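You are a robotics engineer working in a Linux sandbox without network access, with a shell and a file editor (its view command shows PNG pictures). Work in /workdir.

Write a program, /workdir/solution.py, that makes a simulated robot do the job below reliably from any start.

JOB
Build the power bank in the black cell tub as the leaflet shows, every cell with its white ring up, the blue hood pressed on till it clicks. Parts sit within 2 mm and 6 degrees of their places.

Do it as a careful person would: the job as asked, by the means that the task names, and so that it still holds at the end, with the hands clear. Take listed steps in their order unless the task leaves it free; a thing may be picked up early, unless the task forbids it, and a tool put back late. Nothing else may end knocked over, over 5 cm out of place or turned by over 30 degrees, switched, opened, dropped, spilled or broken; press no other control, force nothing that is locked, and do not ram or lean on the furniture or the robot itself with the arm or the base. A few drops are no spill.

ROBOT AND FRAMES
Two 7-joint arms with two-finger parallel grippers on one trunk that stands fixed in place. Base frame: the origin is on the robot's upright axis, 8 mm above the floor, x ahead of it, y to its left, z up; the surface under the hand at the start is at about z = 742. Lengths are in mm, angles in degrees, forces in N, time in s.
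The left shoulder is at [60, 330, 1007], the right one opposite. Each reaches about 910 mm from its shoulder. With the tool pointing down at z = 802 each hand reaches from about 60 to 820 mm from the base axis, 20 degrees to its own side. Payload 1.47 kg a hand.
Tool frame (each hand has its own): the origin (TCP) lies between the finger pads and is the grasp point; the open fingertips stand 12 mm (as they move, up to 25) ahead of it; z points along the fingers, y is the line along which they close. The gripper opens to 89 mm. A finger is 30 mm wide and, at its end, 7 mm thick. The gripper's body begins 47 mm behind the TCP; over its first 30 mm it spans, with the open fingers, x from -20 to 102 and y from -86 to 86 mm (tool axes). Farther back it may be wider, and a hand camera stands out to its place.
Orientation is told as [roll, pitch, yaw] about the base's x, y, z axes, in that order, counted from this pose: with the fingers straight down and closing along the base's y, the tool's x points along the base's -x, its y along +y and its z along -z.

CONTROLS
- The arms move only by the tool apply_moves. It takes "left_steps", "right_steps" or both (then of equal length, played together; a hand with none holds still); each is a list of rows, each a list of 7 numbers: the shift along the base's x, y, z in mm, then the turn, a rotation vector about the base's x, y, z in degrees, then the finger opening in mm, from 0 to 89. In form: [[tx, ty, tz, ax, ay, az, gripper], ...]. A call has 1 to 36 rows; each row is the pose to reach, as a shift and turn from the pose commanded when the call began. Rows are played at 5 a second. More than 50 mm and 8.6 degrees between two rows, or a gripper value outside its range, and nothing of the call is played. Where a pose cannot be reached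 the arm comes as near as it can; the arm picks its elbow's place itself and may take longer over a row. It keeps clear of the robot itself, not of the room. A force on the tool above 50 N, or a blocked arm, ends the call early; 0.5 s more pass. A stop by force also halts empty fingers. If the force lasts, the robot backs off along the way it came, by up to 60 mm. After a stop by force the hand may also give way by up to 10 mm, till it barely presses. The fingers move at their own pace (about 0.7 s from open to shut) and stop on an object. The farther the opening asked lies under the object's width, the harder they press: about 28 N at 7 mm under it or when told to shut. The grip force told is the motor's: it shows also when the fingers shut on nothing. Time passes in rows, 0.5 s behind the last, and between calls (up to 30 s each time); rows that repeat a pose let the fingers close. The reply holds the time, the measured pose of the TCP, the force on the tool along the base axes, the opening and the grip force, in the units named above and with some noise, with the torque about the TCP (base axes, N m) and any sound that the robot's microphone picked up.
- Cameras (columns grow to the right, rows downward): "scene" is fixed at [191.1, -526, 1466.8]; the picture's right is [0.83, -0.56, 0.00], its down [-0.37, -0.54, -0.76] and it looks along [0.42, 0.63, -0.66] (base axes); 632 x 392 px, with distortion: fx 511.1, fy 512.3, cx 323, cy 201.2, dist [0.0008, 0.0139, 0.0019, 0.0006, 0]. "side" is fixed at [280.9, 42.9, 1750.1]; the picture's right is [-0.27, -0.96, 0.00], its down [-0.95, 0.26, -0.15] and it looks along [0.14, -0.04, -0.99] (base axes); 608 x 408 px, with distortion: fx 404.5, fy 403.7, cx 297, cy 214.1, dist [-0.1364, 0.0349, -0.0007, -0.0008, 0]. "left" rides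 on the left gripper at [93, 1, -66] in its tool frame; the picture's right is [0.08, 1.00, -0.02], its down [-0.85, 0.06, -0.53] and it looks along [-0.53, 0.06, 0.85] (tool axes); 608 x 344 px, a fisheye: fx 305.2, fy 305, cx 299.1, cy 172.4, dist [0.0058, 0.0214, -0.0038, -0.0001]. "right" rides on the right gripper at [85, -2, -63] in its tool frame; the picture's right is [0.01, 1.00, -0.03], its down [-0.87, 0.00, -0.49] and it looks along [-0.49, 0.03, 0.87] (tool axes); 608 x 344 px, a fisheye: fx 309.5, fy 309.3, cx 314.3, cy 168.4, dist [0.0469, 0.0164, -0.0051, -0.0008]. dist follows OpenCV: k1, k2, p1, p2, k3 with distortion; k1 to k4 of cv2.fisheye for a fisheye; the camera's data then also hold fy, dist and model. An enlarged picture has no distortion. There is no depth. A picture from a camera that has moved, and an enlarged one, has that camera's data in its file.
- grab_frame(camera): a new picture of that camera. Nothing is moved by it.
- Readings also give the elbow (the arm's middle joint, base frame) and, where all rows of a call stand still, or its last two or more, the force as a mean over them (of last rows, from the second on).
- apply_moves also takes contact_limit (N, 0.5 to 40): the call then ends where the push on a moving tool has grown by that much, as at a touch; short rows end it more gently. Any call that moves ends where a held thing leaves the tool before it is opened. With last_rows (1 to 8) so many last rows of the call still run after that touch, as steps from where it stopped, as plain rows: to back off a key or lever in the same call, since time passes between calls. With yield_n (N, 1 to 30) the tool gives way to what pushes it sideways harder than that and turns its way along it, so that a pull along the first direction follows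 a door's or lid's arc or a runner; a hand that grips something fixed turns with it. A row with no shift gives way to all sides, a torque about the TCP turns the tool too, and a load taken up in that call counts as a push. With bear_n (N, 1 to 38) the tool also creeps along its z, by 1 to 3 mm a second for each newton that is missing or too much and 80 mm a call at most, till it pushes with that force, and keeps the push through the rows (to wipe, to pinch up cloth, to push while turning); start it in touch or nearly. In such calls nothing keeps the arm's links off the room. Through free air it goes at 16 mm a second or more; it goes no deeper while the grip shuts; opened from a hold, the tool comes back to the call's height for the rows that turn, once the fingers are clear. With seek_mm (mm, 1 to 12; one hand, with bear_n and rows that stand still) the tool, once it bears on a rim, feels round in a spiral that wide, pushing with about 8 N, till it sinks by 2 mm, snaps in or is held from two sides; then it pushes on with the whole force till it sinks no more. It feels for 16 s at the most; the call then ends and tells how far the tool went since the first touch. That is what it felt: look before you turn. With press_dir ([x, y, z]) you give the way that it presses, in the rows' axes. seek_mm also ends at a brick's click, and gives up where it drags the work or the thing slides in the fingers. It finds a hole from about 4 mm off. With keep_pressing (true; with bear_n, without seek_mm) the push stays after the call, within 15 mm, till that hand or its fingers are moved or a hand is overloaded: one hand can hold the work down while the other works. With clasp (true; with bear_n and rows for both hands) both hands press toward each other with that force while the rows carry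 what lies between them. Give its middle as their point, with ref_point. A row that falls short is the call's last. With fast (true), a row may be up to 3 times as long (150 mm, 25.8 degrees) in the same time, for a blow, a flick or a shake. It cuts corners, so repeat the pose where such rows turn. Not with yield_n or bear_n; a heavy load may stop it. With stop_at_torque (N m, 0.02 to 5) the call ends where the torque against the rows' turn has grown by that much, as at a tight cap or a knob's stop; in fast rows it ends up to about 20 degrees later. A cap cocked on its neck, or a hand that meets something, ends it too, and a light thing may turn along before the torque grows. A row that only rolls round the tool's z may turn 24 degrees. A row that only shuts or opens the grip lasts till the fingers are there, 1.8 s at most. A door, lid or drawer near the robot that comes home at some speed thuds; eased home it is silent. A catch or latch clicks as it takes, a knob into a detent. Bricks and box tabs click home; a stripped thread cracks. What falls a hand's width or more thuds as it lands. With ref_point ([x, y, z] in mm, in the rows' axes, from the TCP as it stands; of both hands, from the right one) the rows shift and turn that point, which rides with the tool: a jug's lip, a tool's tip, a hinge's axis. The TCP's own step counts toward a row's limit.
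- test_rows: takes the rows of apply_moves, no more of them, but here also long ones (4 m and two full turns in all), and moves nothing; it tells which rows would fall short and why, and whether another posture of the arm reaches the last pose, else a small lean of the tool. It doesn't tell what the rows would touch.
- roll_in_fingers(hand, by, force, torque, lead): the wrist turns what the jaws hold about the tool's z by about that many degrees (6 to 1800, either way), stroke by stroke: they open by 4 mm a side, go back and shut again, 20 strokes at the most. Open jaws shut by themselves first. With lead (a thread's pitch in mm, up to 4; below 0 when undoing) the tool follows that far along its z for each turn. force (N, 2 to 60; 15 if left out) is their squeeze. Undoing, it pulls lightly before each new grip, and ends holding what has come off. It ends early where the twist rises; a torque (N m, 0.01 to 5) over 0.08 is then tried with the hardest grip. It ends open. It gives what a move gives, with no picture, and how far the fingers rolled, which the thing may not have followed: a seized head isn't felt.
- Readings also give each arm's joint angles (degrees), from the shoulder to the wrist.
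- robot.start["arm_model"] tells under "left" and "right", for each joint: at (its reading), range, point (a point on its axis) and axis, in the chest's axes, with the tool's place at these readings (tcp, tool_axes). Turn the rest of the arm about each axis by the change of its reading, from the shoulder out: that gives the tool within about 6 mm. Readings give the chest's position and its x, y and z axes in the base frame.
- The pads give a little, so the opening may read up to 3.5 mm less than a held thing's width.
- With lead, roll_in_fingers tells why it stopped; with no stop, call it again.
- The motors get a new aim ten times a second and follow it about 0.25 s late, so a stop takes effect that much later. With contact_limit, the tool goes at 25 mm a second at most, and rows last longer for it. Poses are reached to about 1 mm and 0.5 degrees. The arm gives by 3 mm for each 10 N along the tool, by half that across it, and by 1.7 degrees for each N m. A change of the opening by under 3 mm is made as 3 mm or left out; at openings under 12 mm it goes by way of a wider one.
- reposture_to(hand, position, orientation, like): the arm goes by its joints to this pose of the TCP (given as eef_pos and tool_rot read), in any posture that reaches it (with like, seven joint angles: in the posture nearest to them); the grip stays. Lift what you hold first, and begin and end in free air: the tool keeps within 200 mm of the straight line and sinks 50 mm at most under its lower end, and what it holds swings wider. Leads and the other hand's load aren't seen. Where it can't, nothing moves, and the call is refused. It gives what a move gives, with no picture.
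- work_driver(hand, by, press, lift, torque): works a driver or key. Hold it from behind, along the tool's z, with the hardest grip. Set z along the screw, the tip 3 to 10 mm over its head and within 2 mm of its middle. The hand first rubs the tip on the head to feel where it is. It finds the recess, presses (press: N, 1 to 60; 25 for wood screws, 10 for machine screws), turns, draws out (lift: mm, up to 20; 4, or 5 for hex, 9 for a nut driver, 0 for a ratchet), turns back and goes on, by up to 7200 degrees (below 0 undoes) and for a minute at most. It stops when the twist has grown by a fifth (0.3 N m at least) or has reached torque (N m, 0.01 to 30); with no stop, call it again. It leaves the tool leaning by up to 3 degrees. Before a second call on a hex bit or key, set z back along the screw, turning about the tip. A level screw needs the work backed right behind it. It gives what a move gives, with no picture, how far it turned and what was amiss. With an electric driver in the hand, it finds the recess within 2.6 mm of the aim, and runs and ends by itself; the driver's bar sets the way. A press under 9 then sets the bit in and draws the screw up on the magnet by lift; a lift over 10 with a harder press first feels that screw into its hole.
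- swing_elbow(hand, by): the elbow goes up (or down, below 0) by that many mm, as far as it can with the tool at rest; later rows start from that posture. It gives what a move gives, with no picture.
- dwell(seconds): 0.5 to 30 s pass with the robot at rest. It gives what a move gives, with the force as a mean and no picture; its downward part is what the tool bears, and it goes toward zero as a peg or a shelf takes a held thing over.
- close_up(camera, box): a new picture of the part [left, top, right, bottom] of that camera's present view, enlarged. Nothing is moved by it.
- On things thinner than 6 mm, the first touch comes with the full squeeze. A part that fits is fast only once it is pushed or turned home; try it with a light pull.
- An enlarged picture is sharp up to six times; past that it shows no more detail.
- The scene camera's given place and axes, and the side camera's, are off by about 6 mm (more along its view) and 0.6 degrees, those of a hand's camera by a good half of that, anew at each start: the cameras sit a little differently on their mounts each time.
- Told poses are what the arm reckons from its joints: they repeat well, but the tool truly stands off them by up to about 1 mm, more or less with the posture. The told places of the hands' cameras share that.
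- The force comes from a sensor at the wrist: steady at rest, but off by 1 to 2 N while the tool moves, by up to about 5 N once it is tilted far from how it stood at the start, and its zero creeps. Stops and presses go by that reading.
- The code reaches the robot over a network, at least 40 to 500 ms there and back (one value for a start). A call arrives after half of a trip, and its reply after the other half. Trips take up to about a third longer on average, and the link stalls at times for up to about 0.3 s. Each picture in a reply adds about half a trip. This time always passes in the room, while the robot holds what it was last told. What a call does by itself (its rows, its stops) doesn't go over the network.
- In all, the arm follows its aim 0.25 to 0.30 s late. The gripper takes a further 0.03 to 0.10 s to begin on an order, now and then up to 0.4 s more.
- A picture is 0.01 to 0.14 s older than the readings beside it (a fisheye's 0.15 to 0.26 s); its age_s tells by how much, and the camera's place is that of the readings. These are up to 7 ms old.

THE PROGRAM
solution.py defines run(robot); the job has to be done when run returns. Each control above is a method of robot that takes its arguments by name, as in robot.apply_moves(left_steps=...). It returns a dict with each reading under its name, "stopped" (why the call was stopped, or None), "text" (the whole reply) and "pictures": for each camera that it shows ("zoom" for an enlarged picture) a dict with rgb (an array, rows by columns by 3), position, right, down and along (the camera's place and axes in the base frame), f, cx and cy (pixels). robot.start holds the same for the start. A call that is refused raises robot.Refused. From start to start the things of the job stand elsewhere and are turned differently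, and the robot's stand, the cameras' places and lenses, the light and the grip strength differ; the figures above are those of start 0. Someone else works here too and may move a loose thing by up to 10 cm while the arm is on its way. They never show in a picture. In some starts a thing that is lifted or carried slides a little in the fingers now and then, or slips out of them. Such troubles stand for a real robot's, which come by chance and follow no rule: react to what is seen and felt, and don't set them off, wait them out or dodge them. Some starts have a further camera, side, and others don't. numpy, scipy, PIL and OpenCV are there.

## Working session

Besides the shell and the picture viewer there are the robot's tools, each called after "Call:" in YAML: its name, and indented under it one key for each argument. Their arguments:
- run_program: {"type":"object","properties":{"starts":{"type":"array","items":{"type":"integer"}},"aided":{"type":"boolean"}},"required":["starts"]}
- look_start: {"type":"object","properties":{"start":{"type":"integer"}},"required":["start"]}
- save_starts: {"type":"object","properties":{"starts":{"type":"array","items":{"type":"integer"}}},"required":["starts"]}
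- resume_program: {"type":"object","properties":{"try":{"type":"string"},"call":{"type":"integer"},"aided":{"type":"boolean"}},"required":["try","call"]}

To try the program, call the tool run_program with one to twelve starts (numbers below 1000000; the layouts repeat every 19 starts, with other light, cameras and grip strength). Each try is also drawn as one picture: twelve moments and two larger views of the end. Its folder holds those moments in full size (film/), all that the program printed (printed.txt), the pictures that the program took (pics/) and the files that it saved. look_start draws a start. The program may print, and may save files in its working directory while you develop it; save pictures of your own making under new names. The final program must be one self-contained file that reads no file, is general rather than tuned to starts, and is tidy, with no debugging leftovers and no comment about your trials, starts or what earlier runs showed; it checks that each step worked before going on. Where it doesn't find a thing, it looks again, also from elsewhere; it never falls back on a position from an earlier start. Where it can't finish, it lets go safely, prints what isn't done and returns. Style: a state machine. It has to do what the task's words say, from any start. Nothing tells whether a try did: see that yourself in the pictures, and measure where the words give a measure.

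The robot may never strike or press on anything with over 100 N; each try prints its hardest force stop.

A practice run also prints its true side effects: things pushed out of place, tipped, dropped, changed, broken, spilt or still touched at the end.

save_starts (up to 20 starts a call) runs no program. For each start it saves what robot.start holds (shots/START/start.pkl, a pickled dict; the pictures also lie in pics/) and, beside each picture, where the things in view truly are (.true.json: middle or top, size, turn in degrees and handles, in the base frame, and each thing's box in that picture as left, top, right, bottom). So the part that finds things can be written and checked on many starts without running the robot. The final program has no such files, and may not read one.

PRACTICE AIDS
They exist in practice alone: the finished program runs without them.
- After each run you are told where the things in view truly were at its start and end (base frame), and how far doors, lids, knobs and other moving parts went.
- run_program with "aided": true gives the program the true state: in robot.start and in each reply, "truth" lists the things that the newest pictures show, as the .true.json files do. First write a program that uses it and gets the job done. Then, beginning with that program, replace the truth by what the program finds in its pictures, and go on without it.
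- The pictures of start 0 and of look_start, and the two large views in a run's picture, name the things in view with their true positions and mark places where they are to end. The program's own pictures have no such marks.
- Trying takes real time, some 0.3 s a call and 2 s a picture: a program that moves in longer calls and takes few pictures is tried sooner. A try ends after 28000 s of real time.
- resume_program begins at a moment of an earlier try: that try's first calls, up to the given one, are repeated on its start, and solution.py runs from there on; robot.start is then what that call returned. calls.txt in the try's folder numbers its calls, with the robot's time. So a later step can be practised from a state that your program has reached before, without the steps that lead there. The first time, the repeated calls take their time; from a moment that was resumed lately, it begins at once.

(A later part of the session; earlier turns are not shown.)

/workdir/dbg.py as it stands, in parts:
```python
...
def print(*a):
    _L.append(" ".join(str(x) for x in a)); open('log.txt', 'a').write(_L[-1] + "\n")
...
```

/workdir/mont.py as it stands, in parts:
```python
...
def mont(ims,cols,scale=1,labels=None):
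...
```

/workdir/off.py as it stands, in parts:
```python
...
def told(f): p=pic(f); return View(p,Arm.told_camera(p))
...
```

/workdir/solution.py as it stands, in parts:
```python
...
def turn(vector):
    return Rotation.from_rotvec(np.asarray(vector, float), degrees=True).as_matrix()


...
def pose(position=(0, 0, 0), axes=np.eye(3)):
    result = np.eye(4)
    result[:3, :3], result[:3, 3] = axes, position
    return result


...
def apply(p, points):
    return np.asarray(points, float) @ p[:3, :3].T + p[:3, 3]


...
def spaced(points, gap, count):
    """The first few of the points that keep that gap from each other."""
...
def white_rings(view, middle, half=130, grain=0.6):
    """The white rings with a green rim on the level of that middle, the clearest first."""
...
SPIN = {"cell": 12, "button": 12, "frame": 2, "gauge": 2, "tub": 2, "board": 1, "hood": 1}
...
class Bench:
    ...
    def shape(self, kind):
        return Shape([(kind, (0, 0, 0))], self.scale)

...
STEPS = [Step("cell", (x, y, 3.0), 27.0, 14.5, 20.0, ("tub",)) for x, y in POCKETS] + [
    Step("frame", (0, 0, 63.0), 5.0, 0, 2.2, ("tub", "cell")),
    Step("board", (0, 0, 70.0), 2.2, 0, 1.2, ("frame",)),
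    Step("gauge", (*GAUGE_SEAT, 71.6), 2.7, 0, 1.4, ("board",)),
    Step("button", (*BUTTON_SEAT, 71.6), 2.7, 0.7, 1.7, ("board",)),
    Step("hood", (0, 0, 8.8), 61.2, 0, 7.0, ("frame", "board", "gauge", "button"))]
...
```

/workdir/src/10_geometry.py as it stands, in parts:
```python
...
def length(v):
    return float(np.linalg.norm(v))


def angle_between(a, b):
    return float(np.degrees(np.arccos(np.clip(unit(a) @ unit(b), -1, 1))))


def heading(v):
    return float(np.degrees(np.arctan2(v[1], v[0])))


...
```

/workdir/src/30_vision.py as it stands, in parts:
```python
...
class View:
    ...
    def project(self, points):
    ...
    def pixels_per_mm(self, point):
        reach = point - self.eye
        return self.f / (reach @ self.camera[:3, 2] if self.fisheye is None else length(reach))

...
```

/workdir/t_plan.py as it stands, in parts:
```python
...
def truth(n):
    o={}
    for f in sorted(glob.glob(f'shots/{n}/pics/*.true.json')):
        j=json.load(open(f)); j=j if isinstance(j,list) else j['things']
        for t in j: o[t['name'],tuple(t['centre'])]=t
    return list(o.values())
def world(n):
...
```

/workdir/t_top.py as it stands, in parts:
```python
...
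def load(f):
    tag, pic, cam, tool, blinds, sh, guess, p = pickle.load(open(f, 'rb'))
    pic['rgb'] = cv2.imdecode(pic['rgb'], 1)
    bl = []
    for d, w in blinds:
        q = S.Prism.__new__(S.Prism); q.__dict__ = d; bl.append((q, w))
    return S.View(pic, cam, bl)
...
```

View /workdir/m.png

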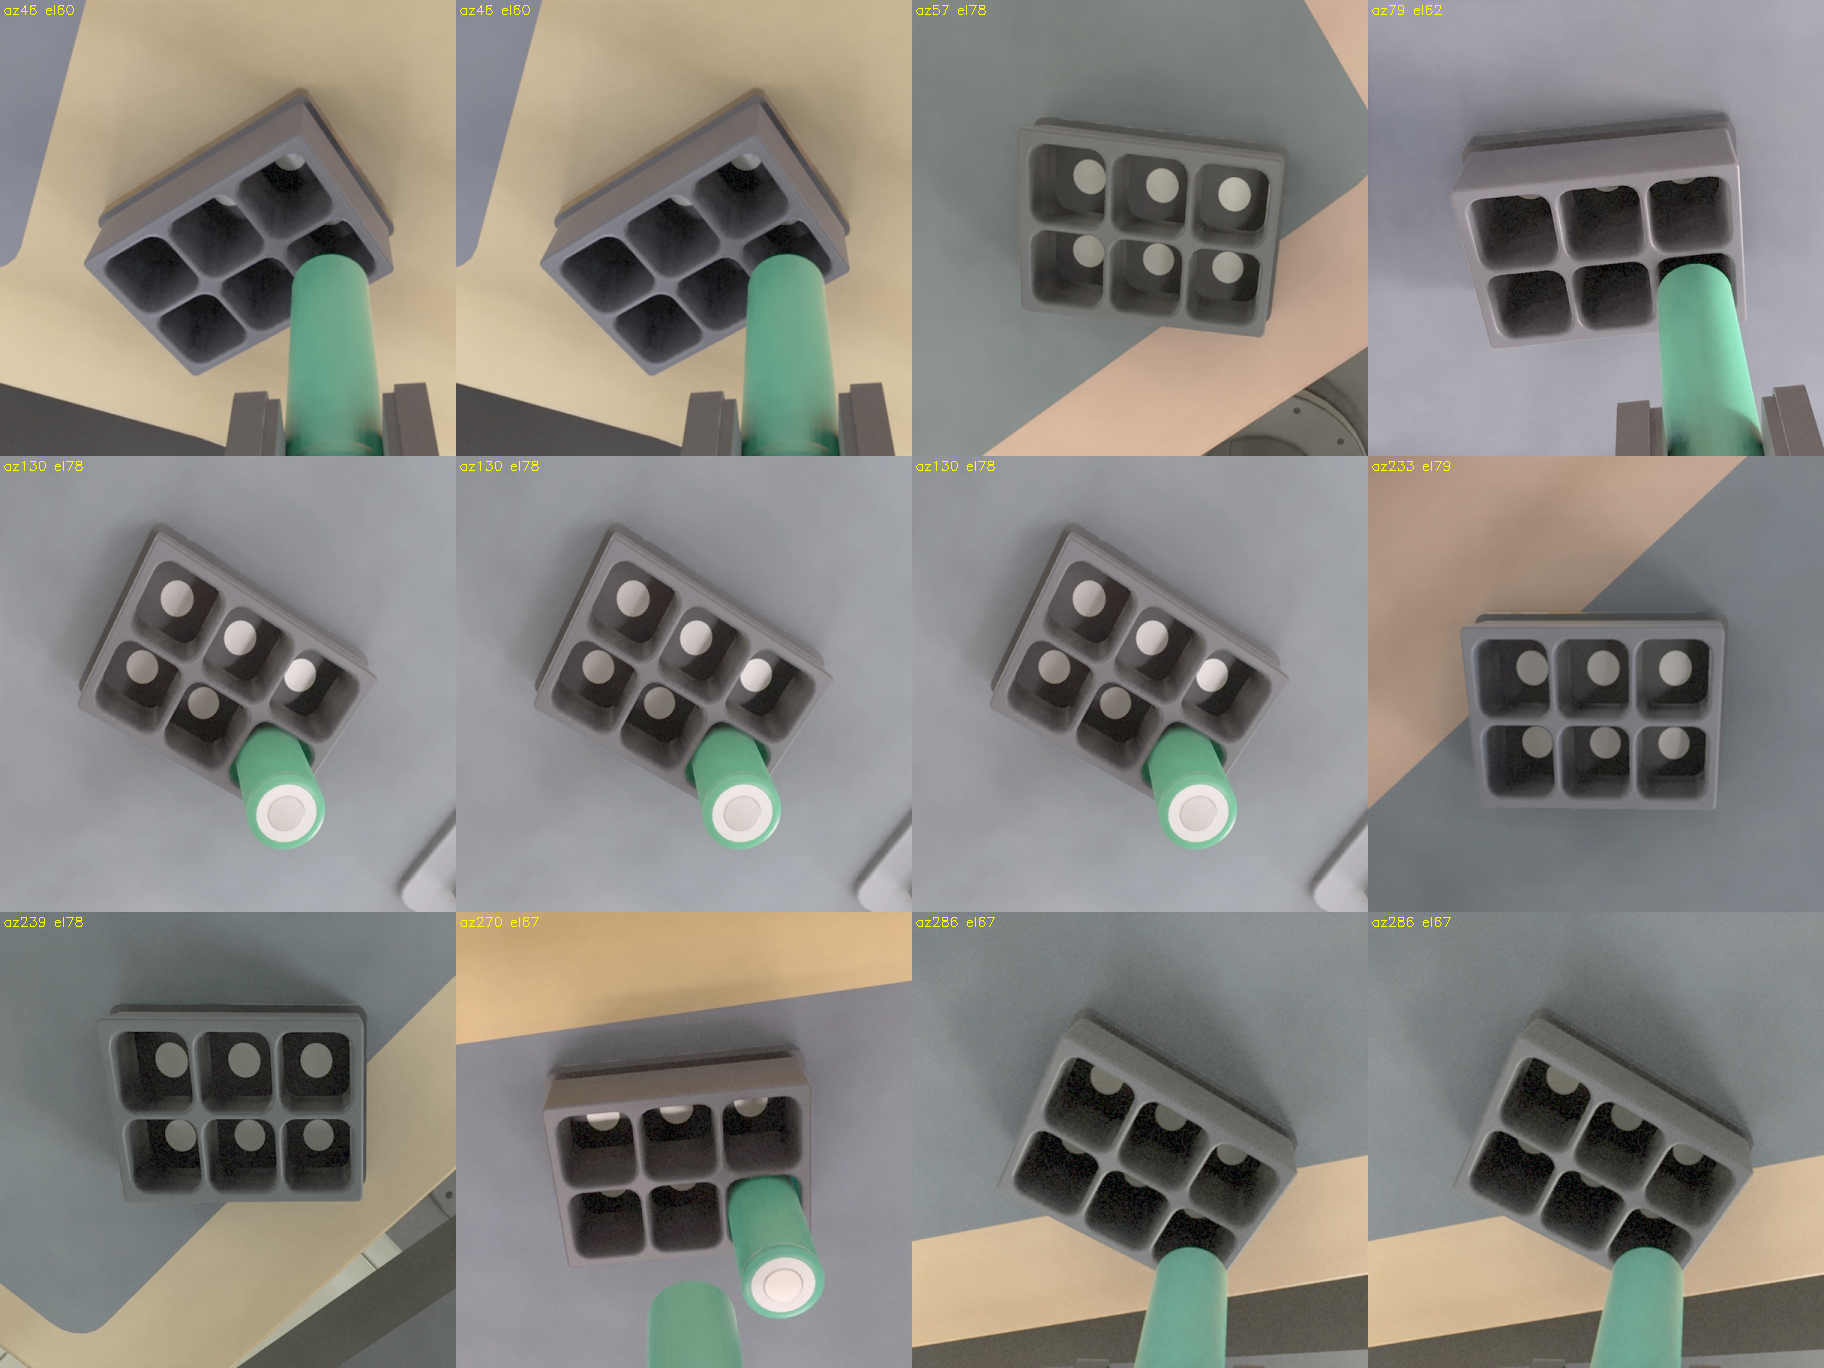

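```bash
cd /workdir && cat > t_sym2.py <<'E'
from t_plan import *
ims=[];labs=[]
for name,ppm in (('white contact frame',4),('charge gauge',8)):
  cand=[]
  for d in sorted(glob.glob('runs/054_start*')):
    n=int(d.split('start')[1])%19
    t=[t for t in truth(n) if t['name']==name][0]; c=np.array(t['centre']); k=0
    for f in sorted(glob.glob(d+'/pics/*_zoom.png')):
        j=json.load(open(f[:-4]+'.json')); e=np.array(j['position']); r=c-e
        if length(r)>200: continue
        v=told(f); p=v.project(c)
        if length(p-v.extent/2)<70 and v.pixels_per_mm(c)>ppm:
            cand.append(((heading(-r)-t['yaw'])%360,90-angle_between(-r,Z),f))
  for az,sg in ((90,1),(90,-1),(270,1),(270,-1)) if ppm==4 else ((0,1),(90,-1),(180,1),(270,-1)):
    a,e,f=min(cand,key=lambda c:abs((c[0]-az+180)%360-180)+sg*c[1])
    ims.append(cv2.imread(f)); labs.append(f'az{a:.0f} el{e:.0f}')
cv2.imwrite('m.png',mont(ims,4,.62,labs))
E
python t_sym2.py; cat runs/054_start170/printed.txt
```

```text
Setback: the cell slipped out of the fingers
Setback: the frame slipped out of the fingers
The power bank is built.
```

View /workdir/m.png

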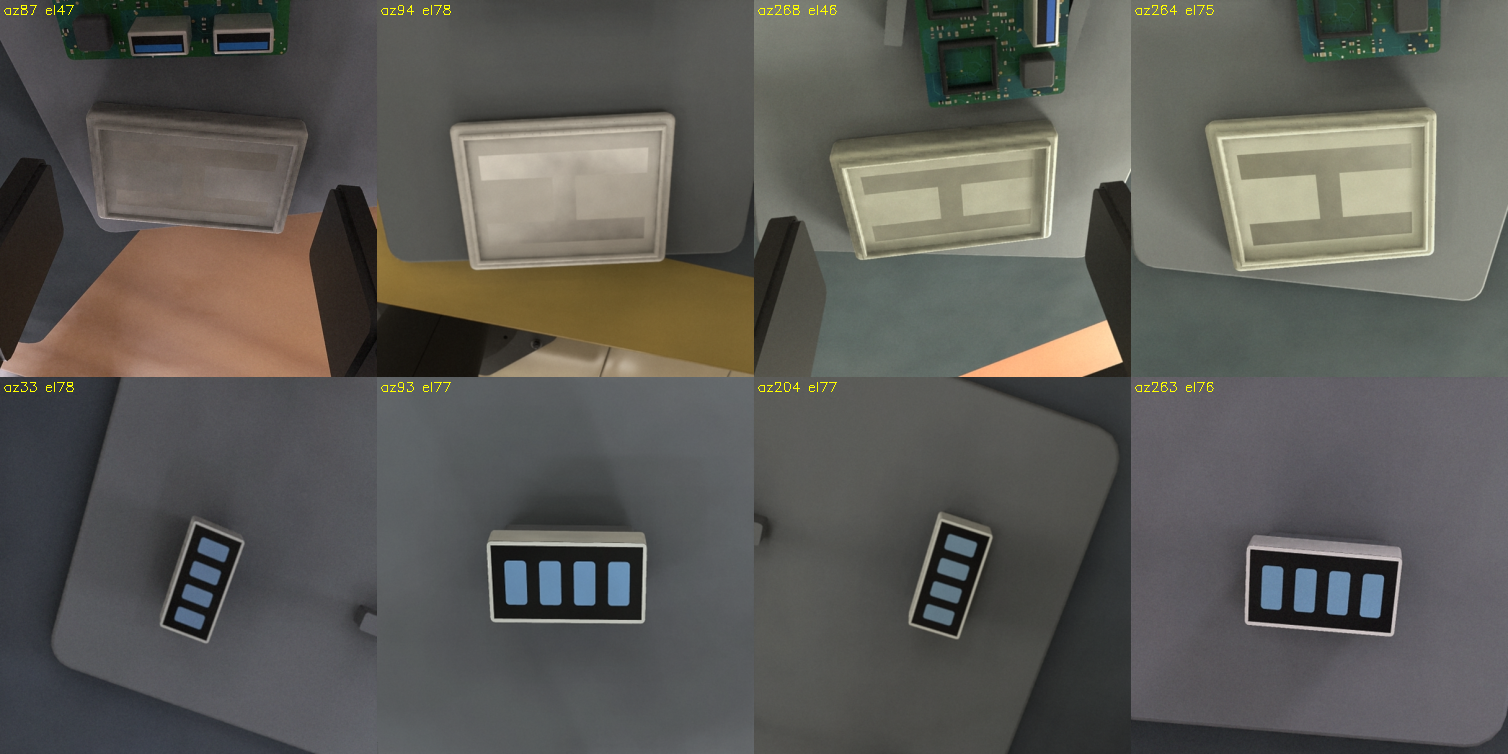

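Call:
run_program:
  starts: [178,179,180,181,182,183,184,185,186,187,188,189]

```text
start 178: the program ran to its end; ended at 780 s after 541 calls; force stops 0; side effects: none; picture: runs/055_start178/film.png
truly, at the start (base frame, mm): black cell tub middle [369.0, 118.0, 769.0], turned 128.0 degrees; green round cell middle [495.0, 140.0, 791.0], turned 87.0 degrees; green round cell middle [472.0, 101.0, 791.0], turned -77.0 degrees; green round cell middle [534.0, 117.0, 791.0], turned 45.0 degrees; green round cell middle [511.0, 78.0, 791.0], turned -150.0 degrees; green round cell middle [572.0, 94.0, 791.0], turned 173.0 degrees; green round cell middle [549.0, 55.0, 791.0], turned 168.0 degrees; white contact frame middle [407.0, -93.0, 764.0], turned -76.0 degrees; power board middle [471.0, -101.0, 772.0], turned -97.0 degrees; charge gauge middle [528.0, -84.0, 770.0], turned -97.0 degrees; orange push button middle [523.0, -132.0, 773.0], turned -130.0 degrees; blue hood middle [485.0, -226.0, 777.0], turned -64.0 degrees; grey board rest middle [464.0, -100.0, 761.0], turned -97.0 degrees; grey cell rack middle [522.0, 98.0, 764.0], turned -121.0 degrees
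truly, at the end (base frame, mm): black cell tub middle [371.0, 118.0, 769.0], turned 130.0 degrees; green round cell middle [363.0, 111.0, 788.0], turned 162.0 degrees; green round cell middle [376.0, 97.0, 788.0], turned -107.0 degrees; green round cell middle [391.0, 109.0, 788.0], turned 127.0 degrees; green round cell middle [351.0, 127.0, 788.0], turned -141.0 degrees; green round cell middle [366.0, 139.0, 788.0], turned -172.0 degrees; green round cell middle [379.0, 124.0, 788.0], turned 139.0 degrees; white contact frame middle [371.0, 118.0, 818.0], turned -50.0 degrees; power board middle [371.0, 118.0, 826.0], turned 129.0 degrees; charge gauge middle [384.0, 116.0, 826.0], turned -51.0 degrees; orange push button middle [367.0, 134.0, 828.0], turned -94.0 degrees; blue hood middle [371.0, 118.0, 797.0], turned 130.0 degrees
Setback: the cell slipped out of the fingers
Setback: the hood lies another way round
The power bank is built.

start 179: the program ran to its end; ended at 902 s after 532 calls; force stops 0; side effects: none; picture: runs/055_start179/film.png
truly, at the start (base frame, mm): black cell tub middle [387.0, 32.0, 762.0], turned -152.0 degrees; green round cell middle [319.0, 196.0, 784.0], turned 127.0 degrees; green round cell middle [327.0, 150.0, 784.0], turned 153.0 degrees; green round cell middle [365.0, 203.0, 784.0], turned 124.0 degrees; green round cell middle [372.0, 158.0, 784.0], turned -38.0 degrees; green round cell middle [410.0, 211.0, 784.0], turned 123.0 degrees; green round cell middle [417.0, 166.0, 784.0], turned -163.0 degrees; white contact frame middle [387.0, -133.0, 758.0], turned 140.0 degrees; power board middle [438.0, -96.0, 766.0], turned 167.0 degrees; charge gauge middle [448.0, -53.0, 765.0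], turned -44.0 degrees; orange push button middle [485.0, -88.0, 767.0], turned 141.0 degrees; blue hood middle [504.0, 56.0, 771.0], turned -73.0 degrees; grey board rest middle [426.0, -111.0, 754.0], turned -44.0 degrees; grey cell rack middle [368.0, 181.0, 757.0], turned -80.0 degrees; leaflet middle [762.0, 53.0, 874.0], turned -96.0 degrees
truly, at the end (base frame, mm): black cell tub middle [387.0, 34.0, 762.0], turned -151.0 degrees; green round cell middle [391.0, 25.0, 781.0], turned 41.0 degrees; green round cell middle [382.0, 43.0, 781.0], turned -3.0 degrees; green round cell middle [374.0, 16.0, 781.0], turned 62.0 degrees; green round cell middle [365.0, 33.0, 781.0], turned 172.0 degrees; green round cell middle [408.0, 35.0, 781.0], turned -6.0 degrees; green round cell middle [399.0, 52.0, 781.0], turned 38.0 degrees; white contact frame middle [387.0, 34.0, 812.0], turned -151.0 degrees; power board middle [387.0, 35.0, 820.0], turned 28.0 degrees; charge gauge middle [382.0, 23.0, 820.0], turned 28.0 degrees; orange push button middle [404.0, 36.0, 822.0], turned 109.0 degrees; blue hood middle [387.0, 34.0, 791.0], turned 29.0 degrees; grey parts rest middle [567.0, -528.0, 754.0], turned -91.0 degrees
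The power bank is built.

start 180: the program ran to its end; ended at 728 s after 483 calls; force stops 0; side effects: none; picture: runs/055_start180/film.png
truly, at the start (base frame, mm): black cell tub middle [333.0, -244.0, 768.0], turned -135.0 degrees; green round cell middle [522.0, 32.0, 791.0], turned 163.0 degrees; green round cell middle [535.0, -11.0, 791.0], turned 63.0 degrees; green round cell middle [565.0, 46.0, 791.0], turned 173.0 degrees; green round cell middle [579.0, 3.0, 791.0], turned -139.0 degrees; green round cell middle [608.0, 60.0, 791.0], turned 18.0 degrees; green round cell middle [622.0, 17.0, 791.0], turned 172.0 degrees; white contact frame middle [452.0, -236.0, 765.0], turned -90.0 degrees; power board middle [504.0, -261.0, 774.0], turned -100.0 degrees; charge gauge middle [556.0, -247.0, 772.0], turned -100.0 degrees; orange push button middle [548.0, -295.0, 774.0], turned 47.0 degrees; blue hood middle [514.0, -101.0, 777.0], turned -139.0 degrees; grey board rest middle [499.0, -260.0, 761.0], turned -100.0 degrees; grey cell rack middle [572.0, 24.0, 764.0], turned -72.0 degrees
truly, at the end (base frame, mm): black cell tub middle [333.0, -245.0, 768.0], turned -135.0 degrees; green round cell middle [326.0, -238.0, 788.0], turned 124.0 degrees; green round cell middle [312.0, -252.0, 788.0], turned 59.0 degrees; green round cell middle [326.0, -265.0, 788.0], turned 122.0 degrees; green round cell middle [340.0, -224.0, 788.0], turned -147.0 degrees; green round cell middle [353.0, -238.0, 788.0], turned 7.0 degrees; green round cell middle [339.0, -252.0, 788.0], turned -167.0 degrees; white contact frame middle [332.0, -245.0, 818.0], turned -135.0 degrees; power board middle [332.0, -245.0, 826.0], turned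 45.0 degrees; charge gauge middle [331.0, -257.0, 826.0], turned -135.0 degrees; orange push button middle [348.0, -239.0, 828.0], turned -179.0 degrees; blue hood middle [333.0, -245.0, 797.0], turned 45.0 degrees
The power bank is built.

start 181: the program ran to its end; ended at 930 s after 455 calls; force stops 0; side effects: none; picture: runs/055_start181/film.png
truly, at the start (base frame, mm): black cell tub middle [317.0, -236.0, 763.0], turned -29.0 degrees; green round cell middle [429.0, 86.0, 786.0], turned -90.0 degrees; green round cell middle [441.0, 42.0, 786.0], turned 76.0 degrees; green round cell middle [474.0, 98.0, 786.0], turned -56.0 degrees; green round cell middle [485.0, 54.0, 786.0], turned 171.0 degrees; green round cell middle [518.0, 110.0, 786.0], turned 122.0 degrees; green round cell middle [530.0, 65.0, 786.0], turned -154.0 degrees; white contact frame middle [307.0, -110.0, 760.0], turned 93.0 degrees; power board middle [372.0, -79.0, 768.0], turned 108.0 degrees; charge gauge middle [418.0, -40.0, 766.0], turned -72.0 degrees; orange push button middle [432.0, -86.0, 769.0], turned -46.0 degrees; blue hood middle [329.0, 91.0, 772.0], turned -36.0 degrees; grey cell rack middle [480.0, 76.0, 759.0], turned -75.0 degrees; leaflet middle [698.0, -10.0, 873.0], turned -93.0 degrees; grey board rest middle [366.0, -81.0, 756.0], turned -72.0 degrees
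truly, at the end (base frame, mm): black cell tub middle [319.0, -236.0, 763.0], turned -31.0 degrees; green round cell middle [297.0, -235.0, 783.0], turned -29.0 degrees; green round cell middle [331.0, -255.0, 783.0], turned 106.0 degrees; green round cell middle [323.0, -228.0, 783.0], turned 3.0 degrees; green round cell middle [314.0, -245.0, 783.0], turned -153.0 degrees; green round cell middle [307.0, -218.0, 783.0], turned -155.0 degrees; green round cell middle [341.0, -238.0, 783.0], turned -38.0 degrees; white contact frame middle [319.0, -236.0, 814.0], turned -31.0 degrees; power board middle [319.0, -237.0, 822.0], turned 149.0 degrees; charge gauge middle [332.0, -235.0, 822.0], turned 149.0 degrees; orange push button middle [309.0, -224.0, 824.0], turned -105.0 degrees; blue hood middle [319.0, -236.0, 792.0], turned 149.0 degrees
The power bank is built.

start 182: the program ran to its end; ended at 798 s after 529 calls; force stops 0; side effects: none; picture: runs/055_start182/film.png
truly, at the start (base frame, mm): black cell tub middle [555.0, -168.0, 773.0], turned 167.0 degrees; green round cell middle [340.0, 142.0, 795.0], turned 2.0 degrees; green round cell middle [331.0, 98.0, 795.0], turned 40.0 degrees; green round cell middle [367.0, 115.0, 795.0], turned -39.0 degrees; green round cell middle [375.0, 88.0, 795.0], turned -37.0 degrees; green round cell middle [428.0, 123.0, 795.0], turned -171.0 degrees; green round cell middle [419.0, 78.0, 795.0], turned -75.0 degrees; white contact frame middle [386.0, -41.0, 769.0], turned 54.0 degrees; power board middle [448.0, -51.0, 776.0], turned -113.0 degrees; charge gauge middle [505.0, -47.0, 775.0], turned -113.0 degrees; orange push button middle [484.0, -96.0, 777.0], turned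 119.0 degrees; blue hood middle [618.0, -38.0, 781.0], turned 179.0 degrees; grey cell rack middle [379.0, 110.0, 768.0], turned -102.0 degrees; grey board rest middle [442.0, -49.0, 765.0], turned -113.0 degrees; leaflet middle [810.0, -20.0, 892.0], turned -83.0 degrees
truly, at the end (base frame, mm): black cell tub middle [557.0, -169.0, 772.0], turned 171.0 degrees; green round cell middle [540.0, -157.0, 792.0], turned 26.0 degrees; green round cell middle [559.0, -160.0, 792.0], turned 25.0 degrees; green round cell middle [578.0, -163.0, 792.0], turned 53.0 degrees; green round cell middle [555.0, -179.0, 792.0], turned -43.0 degrees; green round cell middle [537.0, -176.0, 792.0], turned -119.0 degrees; green round cell middle [574.0, -182.0, 792.0], turned -21.0 degrees; white contact frame middle [557.0, -170.0, 822.0], turned 171.0 degrees; power board middle [558.0, -169.0, 830.0], turned 171.0 degrees; charge gauge middle [568.0, -163.0, 830.0], turned -9.0 degrees; orange push button middle [544.0, -161.0, 832.0], turned -8.0 degrees; blue hood middle [557.0, -169.0, 801.0], turned 171.0 degrees
Setback: the cell slipped out of the fingers
The power bank is built.

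start 183: the program ran to its end; ended at 862 s after 517 calls; force stops 0; side effects: none; picture: runs/055_start183/film.png
truly, at the start (base frame, mm): black cell tub middle [533.0, 137.0, 757.0], turned -150.0 degrees; green round cell middle [359.0, 47.0, 779.0], turned 25.0 degrees; green round cell middle [380.0, 8.0, 779.0], turned -9.0 degrees; green round cell middle [398.0, 68.0, 779.0], turned 168.0 degrees; green round cell middle [419.0, 29.0, 779.0], turned 108.0 degrees; green round cell middle [436.0, 90.0, 779.0], turned 32.0 degrees; green round cell middle [458.0, 51.0, 779.0], turned -44.0 degrees; white contact frame middle [357.0, -101.0, 754.0], turned 74.0 degrees; power board middle [415.0, -127.0, 763.0], turned -113.0 degrees; charge gauge middle [469.0, -124.0, 761.0], turned -113.0 degrees; orange push button middle [450.0, -169.0, 763.0], turned -102.0 degrees; blue hood middle [663.0, 176.0, 766.0], turned 41.0 degrees; grey board rest middle [409.0, -125.0, 750.0], turned -113.0 degrees; grey cell rack middle [408.0, 49.0, 753.0], turned -61.0 degrees
truly, at the end (base frame, mm): black cell tub middle [534.0, 135.0, 757.0], turned -148.0 degrees; green round cell middle [539.0, 127.0, 776.0], turned 20.0 degrees; green round cell middle [555.0, 137.0, 776.0], turned -1.0 degrees; green round cell middle [545.0, 154.0, 776.0], turned 133.0 degrees; green round cell middle [522.0, 117.0, 776.0], turned 21.0 degrees; green round cell middle [512.0, 134.0, 776.0], turned -2.0 degrees; green round cell middle [528.0, 144.0, 776.0], turned -140.0 degrees; white contact frame middle [534.0, 135.0, 806.0], turned 32.0 degrees; power board middle [533.0, 136.0, 814.0], turned 32.0 degrees; charge gauge middle [529.0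, 124.0, 814.0], turned -148.0 degrees; orange push button middle [549.0, 138.0, 816.0], turned -96.0 degrees; blue hood middle [534.0, 135.0, 785.0], turned 32.0 degrees
The power bank is built.

start 184: the program ran to its end; ended at 770 s after 492 calls; force stops 0; side effects: none; picture: runs/055_start184/film.png
truly, at the start (base frame, mm): black cell tub middle [375.0, 46.0, 774.0], turned 134.0 degrees; green round cell middle [458.0, 243.0, 796.0], turned -86.0 degrees; green round cell middle [455.0, 199.0, 796.0], turned 27.0 degrees; green round cell middle [503.0, 240.0, 796.0], turned 13.0 degrees; green round cell middle [499.0, 195.0, 796.0], turned 128.0 degrees; green round cell middle [548.0, 237.0, 796.0], turned 178.0 degrees; green round cell middle [544.0, 192.0, 796.0], turned 167.0 degrees; white contact frame middle [323.0, -160.0, 770.0], turned 122.0 degrees; power board middle [374.0, -110.0, 779.0], turned 73.0 degrees; charge gauge middle [398.0, -64.0, 777.0], turned -56.0 degrees; orange push button middle [426.0, -105.0, 779.0], turned -8.0 degrees; blue hood middle [287.0, 155.0, 782.0], turned 71.0 degrees; grey cell rack middle [501.0, 218.0, 769.0], turned -94.0 degrees; grey board rest middle [361.0, -117.0, 767.0], turned -56.0 degrees; leaflet middle [747.0, 74.0, 900.0], turned -97.0 degrees
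truly, at the end (base frame, mm): black cell tub middle [377.0, 44.0, 774.0], turned 133.0 degrees; green round cell middle [357.0, 52.0, 793.0], turned -37.0 degrees; green round cell middle [383.0, 24.0, 793.0], turned -13.0 degrees; green round cell middle [384.0, 50.0, 793.0], turned 53.0 degrees; green round cell middle [370.0, 37.0, 793.0], turned 166.0 degrees; green round cell middle [371.0, 65.0, 793.0], turned -148.0 degrees; green round cell middle [398.0, 36.0, 793.0], turned -58.0 degrees; white contact frame middle [377.0, 44.0, 823.0], turned -47.0 degrees; power board middle [377.0, 43.0, 831.0], turned 133.0 degrees; charge gauge middle [390.0, 42.0, 831.0], turned -47.0 degrees; orange push button middle [372.0, 59.0, 833.0], turned -83.0 degrees; blue hood middle [377.0, 44.0, 802.0], turned 133.0 degrees
The power bank is built.

start 185: the program ran to its end; ended at 759 s after 486 calls; force stops 0; side effects: none; picture: runs/055_start185/film.png
truly, at the start (base frame, mm): black cell tub middle [484.0, -5.0, 774.0], turned 17.0 degrees; green round cell middle [346.0, 128.0, 797.0], turned -152.0 degrees; green round cell middle [342.0, 81.0, 797.0], turned 153.0 degrees; green round cell middle [392.0, 125.0, 797.0], turned -157.0 degrees; green round cell middle [389.0, 78.0, 797.0], turned 119.0 degrees; green round cell middle [439.0, 121.0, 797.0], turned 161.0 degrees; green round cell middle [415.0, 60.0, 797.0], turned 1.0 degrees; white contact frame middle [411.0, -246.0, 770.0], turned -59.0 degrees; power board middle [458.0, -208.0, 778.0], turned 128.0 degrees; charge gauge middle [481.0, -155.0, 776.0], turned -43.0 degrees; orange push button middle [518.0, -190.0, 778.0], turned 15.0 degrees; blue hood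 middle [325.0, -39.0, 783.0], turned -18.0 degrees; grey board rest middle [459.0, -214.0, 766.0], turned -43.0 degrees; grey cell rack middle [391.0, 101.0, 769.0], turned -94.0 degrees; leaflet middle [739.0, -139.0, 889.0], turned -81.0 degrees
truly, at the end (base frame, mm): black cell tub middle [485.0, -6.0, 774.0], turned 17.0 degrees; green round cell middle [507.0, -10.0, 794.0], turned 73.0 degrees; green round cell middle [488.0, -15.0, 794.0], turned -19.0 degrees; green round cell middle [469.0, -21.0, 794.0], turned 132.0 degrees; green round cell middle [482.0, 4.0, 794.0], turned -38.0 degrees; green round cell middle [501.0, 9.0, 794.0], turned 93.0 degrees; green round cell middle [463.0, -2.0, 794.0], turned -41.0 degrees; white contact frame middle [485.0, -6.0, 825.0], turned 17.0 degrees; power board middle [485.0, -7.0, 833.0], turned 17.0 degrees; charge gauge middle [478.0, -18.0, 833.0], turned 17.0 degrees; orange push button middle [502.0, -9.0, 835.0], turned 95.0 degrees; blue hood middle [485.0, -6.0, 803.0], turned 17.0 degrees
The power bank is built.

start 186: the program ran to its end; ended at 733 s after 491 calls; force stops 0; side effects: none; picture: runs/055_start186/film.png
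truly, at the start (base frame, mm): black cell tub middle [402.0, 38.0, 773.0], turned 87.0 degrees; green round cell middle [493.0, 114.0, 796.0], turned 78.0 degrees; green round cell middle [493.0, 67.0, 796.0], turned 146.0 degrees; green round cell middle [540.0, 114.0, 796.0], turned 115.0 degrees; green round cell middle [539.0, 67.0, 796.0], turned 25.0 degrees; green round cell middle [586.0, 113.0, 796.0], turned 121.0 degrees; green round cell middle [586.0, 67.0, 796.0], turned -85.0 degrees; white contact frame middle [504.0, -75.0, 770.0], turned 109.0 degrees; power board middle [567.0, -70.0, 778.0], turned 110.0 degrees; charge gauge middle [606.0, -28.0, 776.0], turned -70.0 degrees; orange push button middle [625.0, -78.0, 779.0], turned -12.0 degrees; blue hood middle [505.0, -228.0, 782.0], turned -109.0 degrees; grey board rest middle [561.0, -72.0, 766.0], turned -70.0 degrees; grey cell rack middle [540.0, 90.0, 769.0], turned -90.0 degrees
truly, at the end (base frame, mm): black cell tub middle [404.0, 36.0, 773.0], turned 87.0 degrees; green round cell middle [394.0, 37.0, 793.0], turned 75.0 degrees; green round cell middle [393.0, 17.0, 793.0], turned 143.0 degrees; green round cell middle [413.0, 16.0, 793.0], turned 118.0 degrees; green round cell middle [395.0, 57.0, 793.0], turned 27.0 degrees; green round cell middle [415.0, 55.0, 793.0], turned 140.0 degrees; green round cell middle [414.0, 36.0, 793.0], turned -166.0 degrees; white contact frame middle [404.0, 36.0, 824.0], turned 87.0 degrees; power board middle [404.0, 37.0, 833.0], turned 87.0 degrees; charge gauge middle [412.0, 27.0, 833.0], turned -94.0 degrees; orange push button middle [412.0, 52.0, 835.0], turned 138.0 degrees; blue hood middle [404.0, 36.0, 803.0], turned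 87.0 degrees
The power bank is built.

start 187: the program ran to its end; ended at 765 s after 487 calls; force stops 0; side effects: none; picture: runs/055_start187/film.png
truly, at the start (base frame, mm): black cell tub middle [546.0, -180.0, 772.0], turned 66.0 degrees; green round cell middle [352.0, 1.0, 794.0], turned 82.0 degrees; green round cell middle [367.0, -43.0, 794.0], turned -144.0 degrees; green round cell middle [396.0, 15.0, 794.0], turned 157.0 degrees; green round cell middle [411.0, -29.0, 794.0], turned -66.0 degrees; green round cell middle [416.0, 39.0, 794.0], turned 116.0 degrees; green round cell middle [455.0, -14.0, 794.0], turned 61.0 degrees; white contact frame middle [326.0, -285.0, 768.0], turned 86.0 degrees; power board middle [385.0, -289.0, 777.0], turned -94.0 degrees; charge gauge middle [439.0, -268.0, 775.0], turned -94.0 degrees; orange push button middle [435.0, -320.0, 777.0], turned -120.0 degrees; blue hood middle [570.0, -67.0, 781.0], turned -118.0 degrees; grey cell rack middle [404.0, -7.0, 767.0], turned -71.0 degrees; grey board rest middle [380.0, -289.0, 764.0], turned -94.0 degrees; leaflet middle [753.0, -201.0, 886.0], turned -98.0 degrees
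truly, at the end (base frame, mm): black cell tub middle [548.0, -179.0, 771.0], turned 66.0 degrees; green round cell middle [565.0, -165.0, 791.0], turned -3.0 degrees; green round cell middle [547.0, -157.0, 791.0], turned 99.0 degrees; green round cell middle [549.0, -201.0, 791.0], turned 79.0 degrees; green round cell middle [540.0, -175.0, 791.0], turned -147.0 degrees; green round cell middle [558.0, -183.0, 791.0], turned 52.0 degrees; green round cell middle [532.0, -193.0, 791.0], turned 11.0 degrees; white contact frame middle [548.0, -179.0, 822.0], turned 66.0 degrees; power board middle [548.0, -179.0, 831.0], turned 66.0 degrees; charge gauge middle [551.0, -191.0, 830.0], turned -114.0 degrees; orange push button middle [560.0, -167.0, 833.0], turned 45.0 degrees; blue hood middle [548.0, -179.0, 801.0], turned 66.0 degrees; grey board rest middle [380.0, -289.0, 764.0], turned -94.0 degrees
Setback: the hood isn't where it was
The power bank is built.

start 188: the program ran to its end; ended at 1044 s after 692 calls; force stops 0; side effects: none; picture: runs/055_start188/film.png
truly, at the start (base frame, mm): black cell tub middle [577.0, -113.0, 765.0], turned 23.0 degrees; green round cell middle [489.0, 100.0, 787.0], turned -52.0 degrees; green round cell middle [487.0, 54.0, 787.0], turned 102.0 degrees; green round cell middle [536.0, 98.0, 787.0], turned -140.0 degrees; green round cell middle [534.0, 52.0, 787.0], turned -180.0 degrees; green round cell middle [582.0, 96.0, 787.0], turned -146.0 degrees; green round cell middle [580.0, 50.0, 787.0], turned 68.0 degrees; white contact frame middle [365.0, -149.0, 761.0], turned -79.0 degrees; power board middle [432.0, -137.0, 769.0], turned -80.0 degrees; charge gauge middle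 [479.0, -103.0, 767.0], turned -80.0 degrees; orange push button middle [488.0, -156.0, 770.0], turned 68.0 degrees; blue hood middle [659.0, 10.0, 774.0], turned -24.0 degrees; grey board rest middle [427.0, -138.0, 757.0], turned -80.0 degrees; grey cell rack middle [535.0, 75.0, 760.0], turned -92.0 degrees; leaflet middle [854.0, -200.0, 886.0], turned -86.0 degrees
truly, at the end (base frame, mm): black cell tub middle [580.0, -114.0, 765.0], turned 22.0 degrees; green round cell middle [602.0, -116.0, 784.0], turned -149.0 degrees; green round cell middle [576.0, -105.0, 784.0], turned 94.0 degrees; green round cell middle [584.0, -123.0, 784.0], turned 147.0 degrees; green round cell middle [595.0, -97.0, 784.0], turned 33.0 degrees; green round cell middle [565.0, -130.0, 784.0], turned 145.0 degrees; green round cell middle [558.0, -112.0, 784.0], turned 3.0 degrees; white contact frame middle [580.0, -114.0, 815.0], turned -158.0 degrees; power board middle [579.0, -114.0, 824.0], turned 22.0 degrees; charge gauge middle [573.0, -125.0, 823.0], turned -158.0 degrees; orange push button middle [596.0, -114.0, 826.0], turned -149.0 degrees; blue hood middle [580.0, -114.0, 794.0], turned 22.0 degrees
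Setback: the cell slipped out of the fingers
The power bank is built.

start 189: the program ran to its end; ended at 901 s after 556 calls; force stops 0; side effects: none; picture: runs/055_start189/film.png
truly, at the start (base frame, mm): black cell tub middle [651.0, 132.0, 756.0], turned -61.0 degrees; green round cell middle [375.0, 93.0, 778.0], turned -105.0 degrees; green round cell middle [406.0, 60.0, 778.0], turned -55.0 degrees; green round cell middle [408.0, 123.0, 778.0], turned -106.0 degrees; green round cell middle [438.0, 91.0, 778.0], turned -62.0 degrees; green round cell middle [436.0, 130.0, 778.0], turned -134.0 degrees; green round cell middle [470.0, 121.0, 778.0], turned 179.0 degrees; white contact frame middle [401.0, -197.0, 753.0], turned -99.0 degrees; power board middle [455.0, -183.0, 761.0], turned 80.0 degrees; charge gauge middle [511.0, -140.0, 759.0], turned -81.0 degrees; orange push button middle [518.0, -187.0, 762.0], turned -105.0 degrees; blue hood middle [666.0, 13.0, 765.0], turned -115.0 degrees; grey cell rack middle [423.0, 107.0, 751.0], turned -47.0 degrees; grey board rest middle [455.0, -172.0, 749.0], turned -81.0 degrees
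truly, at the end (base frame, mm): black cell tub middle [652.0, 131.0, 756.0], turned -61.0 degrees; green round cell middle [652.0, 152.0, 775.0], turned -56.0 degrees; green round cell middle [660.0, 135.0, 775.0], turned 42.0 degrees; green round cell middle [670.0, 119.0, 775.0], turned -142.0 degrees; green round cell middle [635.0, 143.0, 775.0], turned -29.0 degrees; green round cell middle [644.0, 127.0, 775.0], turned -103.0 degrees; green round cell middle [653.0, 110.0, 775.0], turned -153.0 degrees; white contact frame middle [652.0, 131.0, 805.0], turned -61.0 degrees; power board middle [653.0, 131.0, 813.0], turned 119.0 degrees; charge gauge middle [664.0, 127.0, 812.0], turned -62.0 degrees; orange push button middle [651.0, 147.0, 814.0], turned 169.0 degrees; blue hood middle [652.0, 131.0, 784.0], turned 119.0 degrees
truly, parts that move: light switch rocker turns from -7 (shut) to 7 (open) degrees: 7 at the start, 7 to 7 on the way, 7 at the end
Setback: the cell slipped out of the fingers
The power bank is built.
```

```bash
cd /workdir && cat > t_end.py <<'E'
from t_plan import *
# start | tub x y z yaw | six cells x y | cell z | frame, board, gauge x y z yaw | button x y z | hood x y z yaw
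D='''166 485 -7 774 17 506 -11 488 -16 468 -22 501 8 482 3 463 -4 794 485 -7 825 -163 485 -8 833 16 478 -18 833 16 502 -10 835 485 -7 803 17
167 404 40 773 86 394 40 393 21 412 20 395 61 415 59 414 40 793 404 40 824 86 404 40 833 86 412 29 833 -94 412 55 835 404 40 803 86
168 548 -180 771 66 565 -166 547 -158 548 -202 539 -176 557 -184 531 -194 791 548 -180 822 66 548 -180 831 66 551 -193 830 -114 560 -169 833 548 -180 801 66
169 578 -113 765 23 600 -114 592 -96 582 -122 574 -104 564 -130 556 -112 784 578 -113 815 24 578 -113 824 23 573 -125 823 -157 595 -113 826 578 -113 794 23
170 654 132 756 -61 653 153 662 136 671 120 636 143 645 127 654 110 775 654 132 805 -61 653 131 813 119 664 127 812 -61 652 147 814 654 132 784 119
171 610 85 757 49 632 93 618 78 604 62 616 107 602 92 589 76 778 610 84 811 49 610 84 820 49 610 70 819 -131 626 92 822 610 85 788 49
172 420 -29 758 64 429 -33 411 -24 419 -51 402 -43 438 -15 419 -6 778 420 -28 810 64 420 -28 818 64 423 -41 818 -116 433 -18 820 420 -29 788 64
173 256 130 771 49 236 121 249 136 262 151 251 109 263 123 277 138 791 256 130 822 -131 256 130 830 49 256 118 830 49 271 138 832 256 130 800 49
174 574 -55 757 83 586 -37 584 -56 582 -75 565 -54 567 -35 563 -73 777 574 -55 807 84 574 -55 815 83 581 -65 815 -97 582 -41 817 574 -55 786 83
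175 468 130 774 158 484 113 464 121 445 128 491 132 452 148 471 140 795 468 130 828 158 467 130 837 158 480 134 837 158 455 142 839 468 130 805 158
176 563 -116 759 176 543 -104 564 -106 585 -106 542 -124 563 -126 583 -128 780 564 -116 812 176 564 -116 821 176 575 -108 821 -4 548 -108 823 563 -116 790 176
177 387 -48 756 21 402 -32 366 -46 372 -64 384 -39 409 -49 391 -56 776 387 -47 806 -159 388 -47 814 21 381 -58 814 21 404 -48 816 387 -48 785 21
178 371 118 769 130 363 111 376 97 391 109 351 127 366 139 379 124 788 371 118 818 -50 371 118 826 129 384 116 826 -51 367 134 828 371 118 797 130
179 387 34 762 -151 391 25 382 43 374 16 365 33 408 35 399 52 781 387 34 812 -151 387 35 820 28 382 23 820 28 404 36 822 387 34 791 29
180 333 -245 768 -135 326 -238 312 -252 326 -265 340 -224 353 -238 339 -252 788 332 -245 818 -135 332 -245 826 45 331 -257 826 -135 348 -239 828 333 -245 797 45
181 319 -236 763 -31 297 -235 331 -255 323 -228 314 -245 307 -218 341 -238 783 319 -236 814 -31 319 -237 822 149 332 -235 822 149 309 -224 824 319 -236 792 149
182 557 -169 772 171 540 -157 559 -160 578 -163 555 -179 537 -176 574 -182 792 557 -170 822 171 558 -169 830 171 568 -163 830 -9 544 -161 832 557 -169 801 171
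183 534 135 757 -148 539 127 555 137 545 154 522 117 512 134 528 144 776 534 135 806 32 533 136 814 32 529 124 814 -148 549 138 816 534 135 785 32
184 377 44 774 133 357 52 383 24 384 50 370 37 371 65 398 36 793 377 44 823 -47 377 43 831 133 390 42 831 -47 372 59 833 377 44 802 133
185 485 -6 774 17 507 -10 488 -15 469 -21 482 4 501 9 463 -2 794 485 -6 825 17 485 -7 833 17 478 -18 833 17 502 -9 835 485 -6 803 17
186 404 36 773 87 394 37 393 17 413 16 395 57 415 55 414 36 793 404 36 824 87 404 37 833 87 412 27 833 -94 412 52 835 404 36 803 87
187 548 -179 771 66 565 -165 547 -157 549 -201 540 -175 558 -183 532 -193 791 548 -179 822 66 548 -179 831 66 551 -191 830 -114 560 -167 833 548 -179 801 66
188 580 -114 765 22 602 -116 576 -105 584 -123 595 -97 565 -130 558 -112 784 580 -114 815 -158 579 -114 824 22 573 -125 823 -158 596 -114 826 580 -114 794 22
189 652 131 756 -61 652 152 660 135 670 119 635 143 644 127 653 110 775 652 131 805 -61 653 131 813 119 664 127 812 -62 651 147 814 652 131 784 119'''
ims=[];labs=[]
for l in D.splitlines():
    n,*v=map(int,l.split()); v=np.array(v,float); b,_=world(n%19); s=b.scale
    hood=v[32:36]; yaw=v[3]+180*round(((hood[3]-v[3])%360)/180)
    B=pose(v[:3]-Z*15*s,turn(Z*yaw)); cells=np.c_[v[4:16].reshape(6,2),np.full(6,v[16])]
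    P=dict(frame=v[17:21],board=v[21:25],gauge=v[25:29],button=v[29:32],hood=hood); o={}; a=0
    for st in STEPS:
        w=apply(B,np.array(st.seat)*s+b.shape(st.kind).middle)
        d=np.linalg.norm(cells-w,axis=1).min() if st.kind=='cell' else length(P[st.kind][:3]-w)
        o[st.kind]=max(o.get(st.kind,0),d)
        if st.kind not in('cell','button'): per=360/SPIN[st.kind]; a=max(a,abs((P[st.kind][3]-yaw+per/2)%per-per/2))
    top=apply(B,Z*68*s); best=(0,None)
    for f in sorted(glob.glob(f'runs/05[45]_start{n}/pics/*_zoom.png'))[::-1]:
        j=json.load(open(f[:-4]+'.json'))
        if length(top-j['position'])>230: continue
        vw=told(f)
        if length(vw.project(top)-vw.extent/2)>200 or vw.pixels_per_mm(top)<3: continue
        k=len(spaced(white_rings(vw,top,50),10,9))
        if k>best[0]: best=(k,f)
        if k==6: break
    ims.append(cv2.resize(cv2.imread(best[1]),(600,600))); labs.append(str(n))
    print(n,' '.join(f'{k} {d:.1f}' for k,d in o.items()),'deg',a,'rings',best[0],flush=True)
cv2.imwrite('m.png',mont(ims,8,.3,labs))
E
python t_end.py; cat runs/05[45]_start*/printed.txt | sort | uniq -c; grep -l slipped runs/05[45]_start*/printed.txt | wc -l; md5sum solution.py runs/055_start189/solution.py
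```

```text
166 cell 1.0 frame 0.2 board 1.0 gauge 0.4 button 1.1 hood 1.3 deg 1.0 rings 6
167 cell 0.9 frame 0.1 board 1.2 gauge 1.8 button 1.1 hood 0.1 deg 0 rings 6
168 cell 1.1 frame 0.3 board 1.3 gauge 1.3 button 1.4 hood 0.0 deg 0 rings 6
169 cell 0.7 frame 0.7 board 0.3 gauge 1.0 button 0.4 hood 1.0 deg 1.0 rings 6
170 cell 1.4 frame 0.5 board 1.7 gauge 1.6 button 1.1 hood 0.7 deg 0 rings 6
171 cell 1.1 frame 1.2 board 1.6 gauge 1.8 button 1.3 hood 0.6 deg 0 rings 6
172 cell 1.3 frame 1.1 board 1.1 gauge 1.0 button 0.4 hood 0.5 deg 0 rings 6
173 cell 0.9 frame 0.3 board 0.4 gauge 1.0 button 0.9 hood 1.0 deg 0 rings 6
174 cell 1.2 frame 0.2 board 0.4 gauge 0.9 button 0.7 hood 0.5 deg 1.0 rings 6
175 cell 1.0 frame 0.3 board 1.3 gauge 1.6 button 1.2 hood 0.8 deg 0 rings 6
176 cell 1.2 frame 1.2 board 1.0 gauge 1.3 button 0.8 hood 0.7 deg 0 rings 6
177 cell 1.4 frame 1.0 board 1.4 gauge 1.2 button 0.9 hood 0.5 deg 0 rings 6
178 cell 1.1 frame 0.2 board 0.2 gauge 1.1 button 0.7 hood 1.1 deg 1.0 rings 6
179 cell 1.0 frame 0.2 board 1.0 gauge 1.0 button 0.6 hood 0.7 deg 1.0 rings 6
180 cell 1.2 frame 1.1 board 1.2 gauge 1.5 button 0.8 hood 0.3 deg 0 rings 6
181 cell 1.2 frame 0.7 board 1.3 gauge 1.8 button 1.9 hood 0.7 deg 0 rings 6
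182 cell 1.2 frame 1.2 board 1.4 gauge 1.5 button 1.5 hood 0.2 deg 0 rings 6
183 cell 1.5 frame 0.5 board 1.7 gauge 2.0 button 1.5 hood 0.7 deg 0 rings 6
184 cell 1.2 frame 0.1 board 1.0 gauge 1.2 button 0.6 hood 1.0 deg 0 rings 6
185 cell 0.5 frame 0.2 board 1.0 gauge 1.3 button 1.1 hood 1.3 deg 0 rings 6
186 cell 0.8 frame 0.1 board 1.5 gauge 2.0 button 1.5 hood 0.1 deg 1.0 rings 6
187 cell 1.1 frame 0.3 board 1.3 gauge 1.0 button 1.5 hood 0.0 deg 0 rings 6
188 cell 0.9 frame 0.7 board 1.1 gauge 1.2 button 1.0 hood 1.0 deg 0 rings 6
189 cell 0.9 frame 0.5 board 1.4 gauge 0.8 button 0.5 hood 0.7 deg 1.0 rings 6
      2 Setback: the board slipped out of the fingers
      8 Setback: the cell slipped out of the fingers
      1 Setback: the frame slipped out of the fingers
      3 Setback: the hood isn't where it was
      3 Setback: the hood lies another way round
     24 The power bank is built.
7
6d457191821b6b97ebc30a15a122eea3  solution.py
6d457191821b6b97ebc30a15a122eea3  runs/055_start189/solution.py
```

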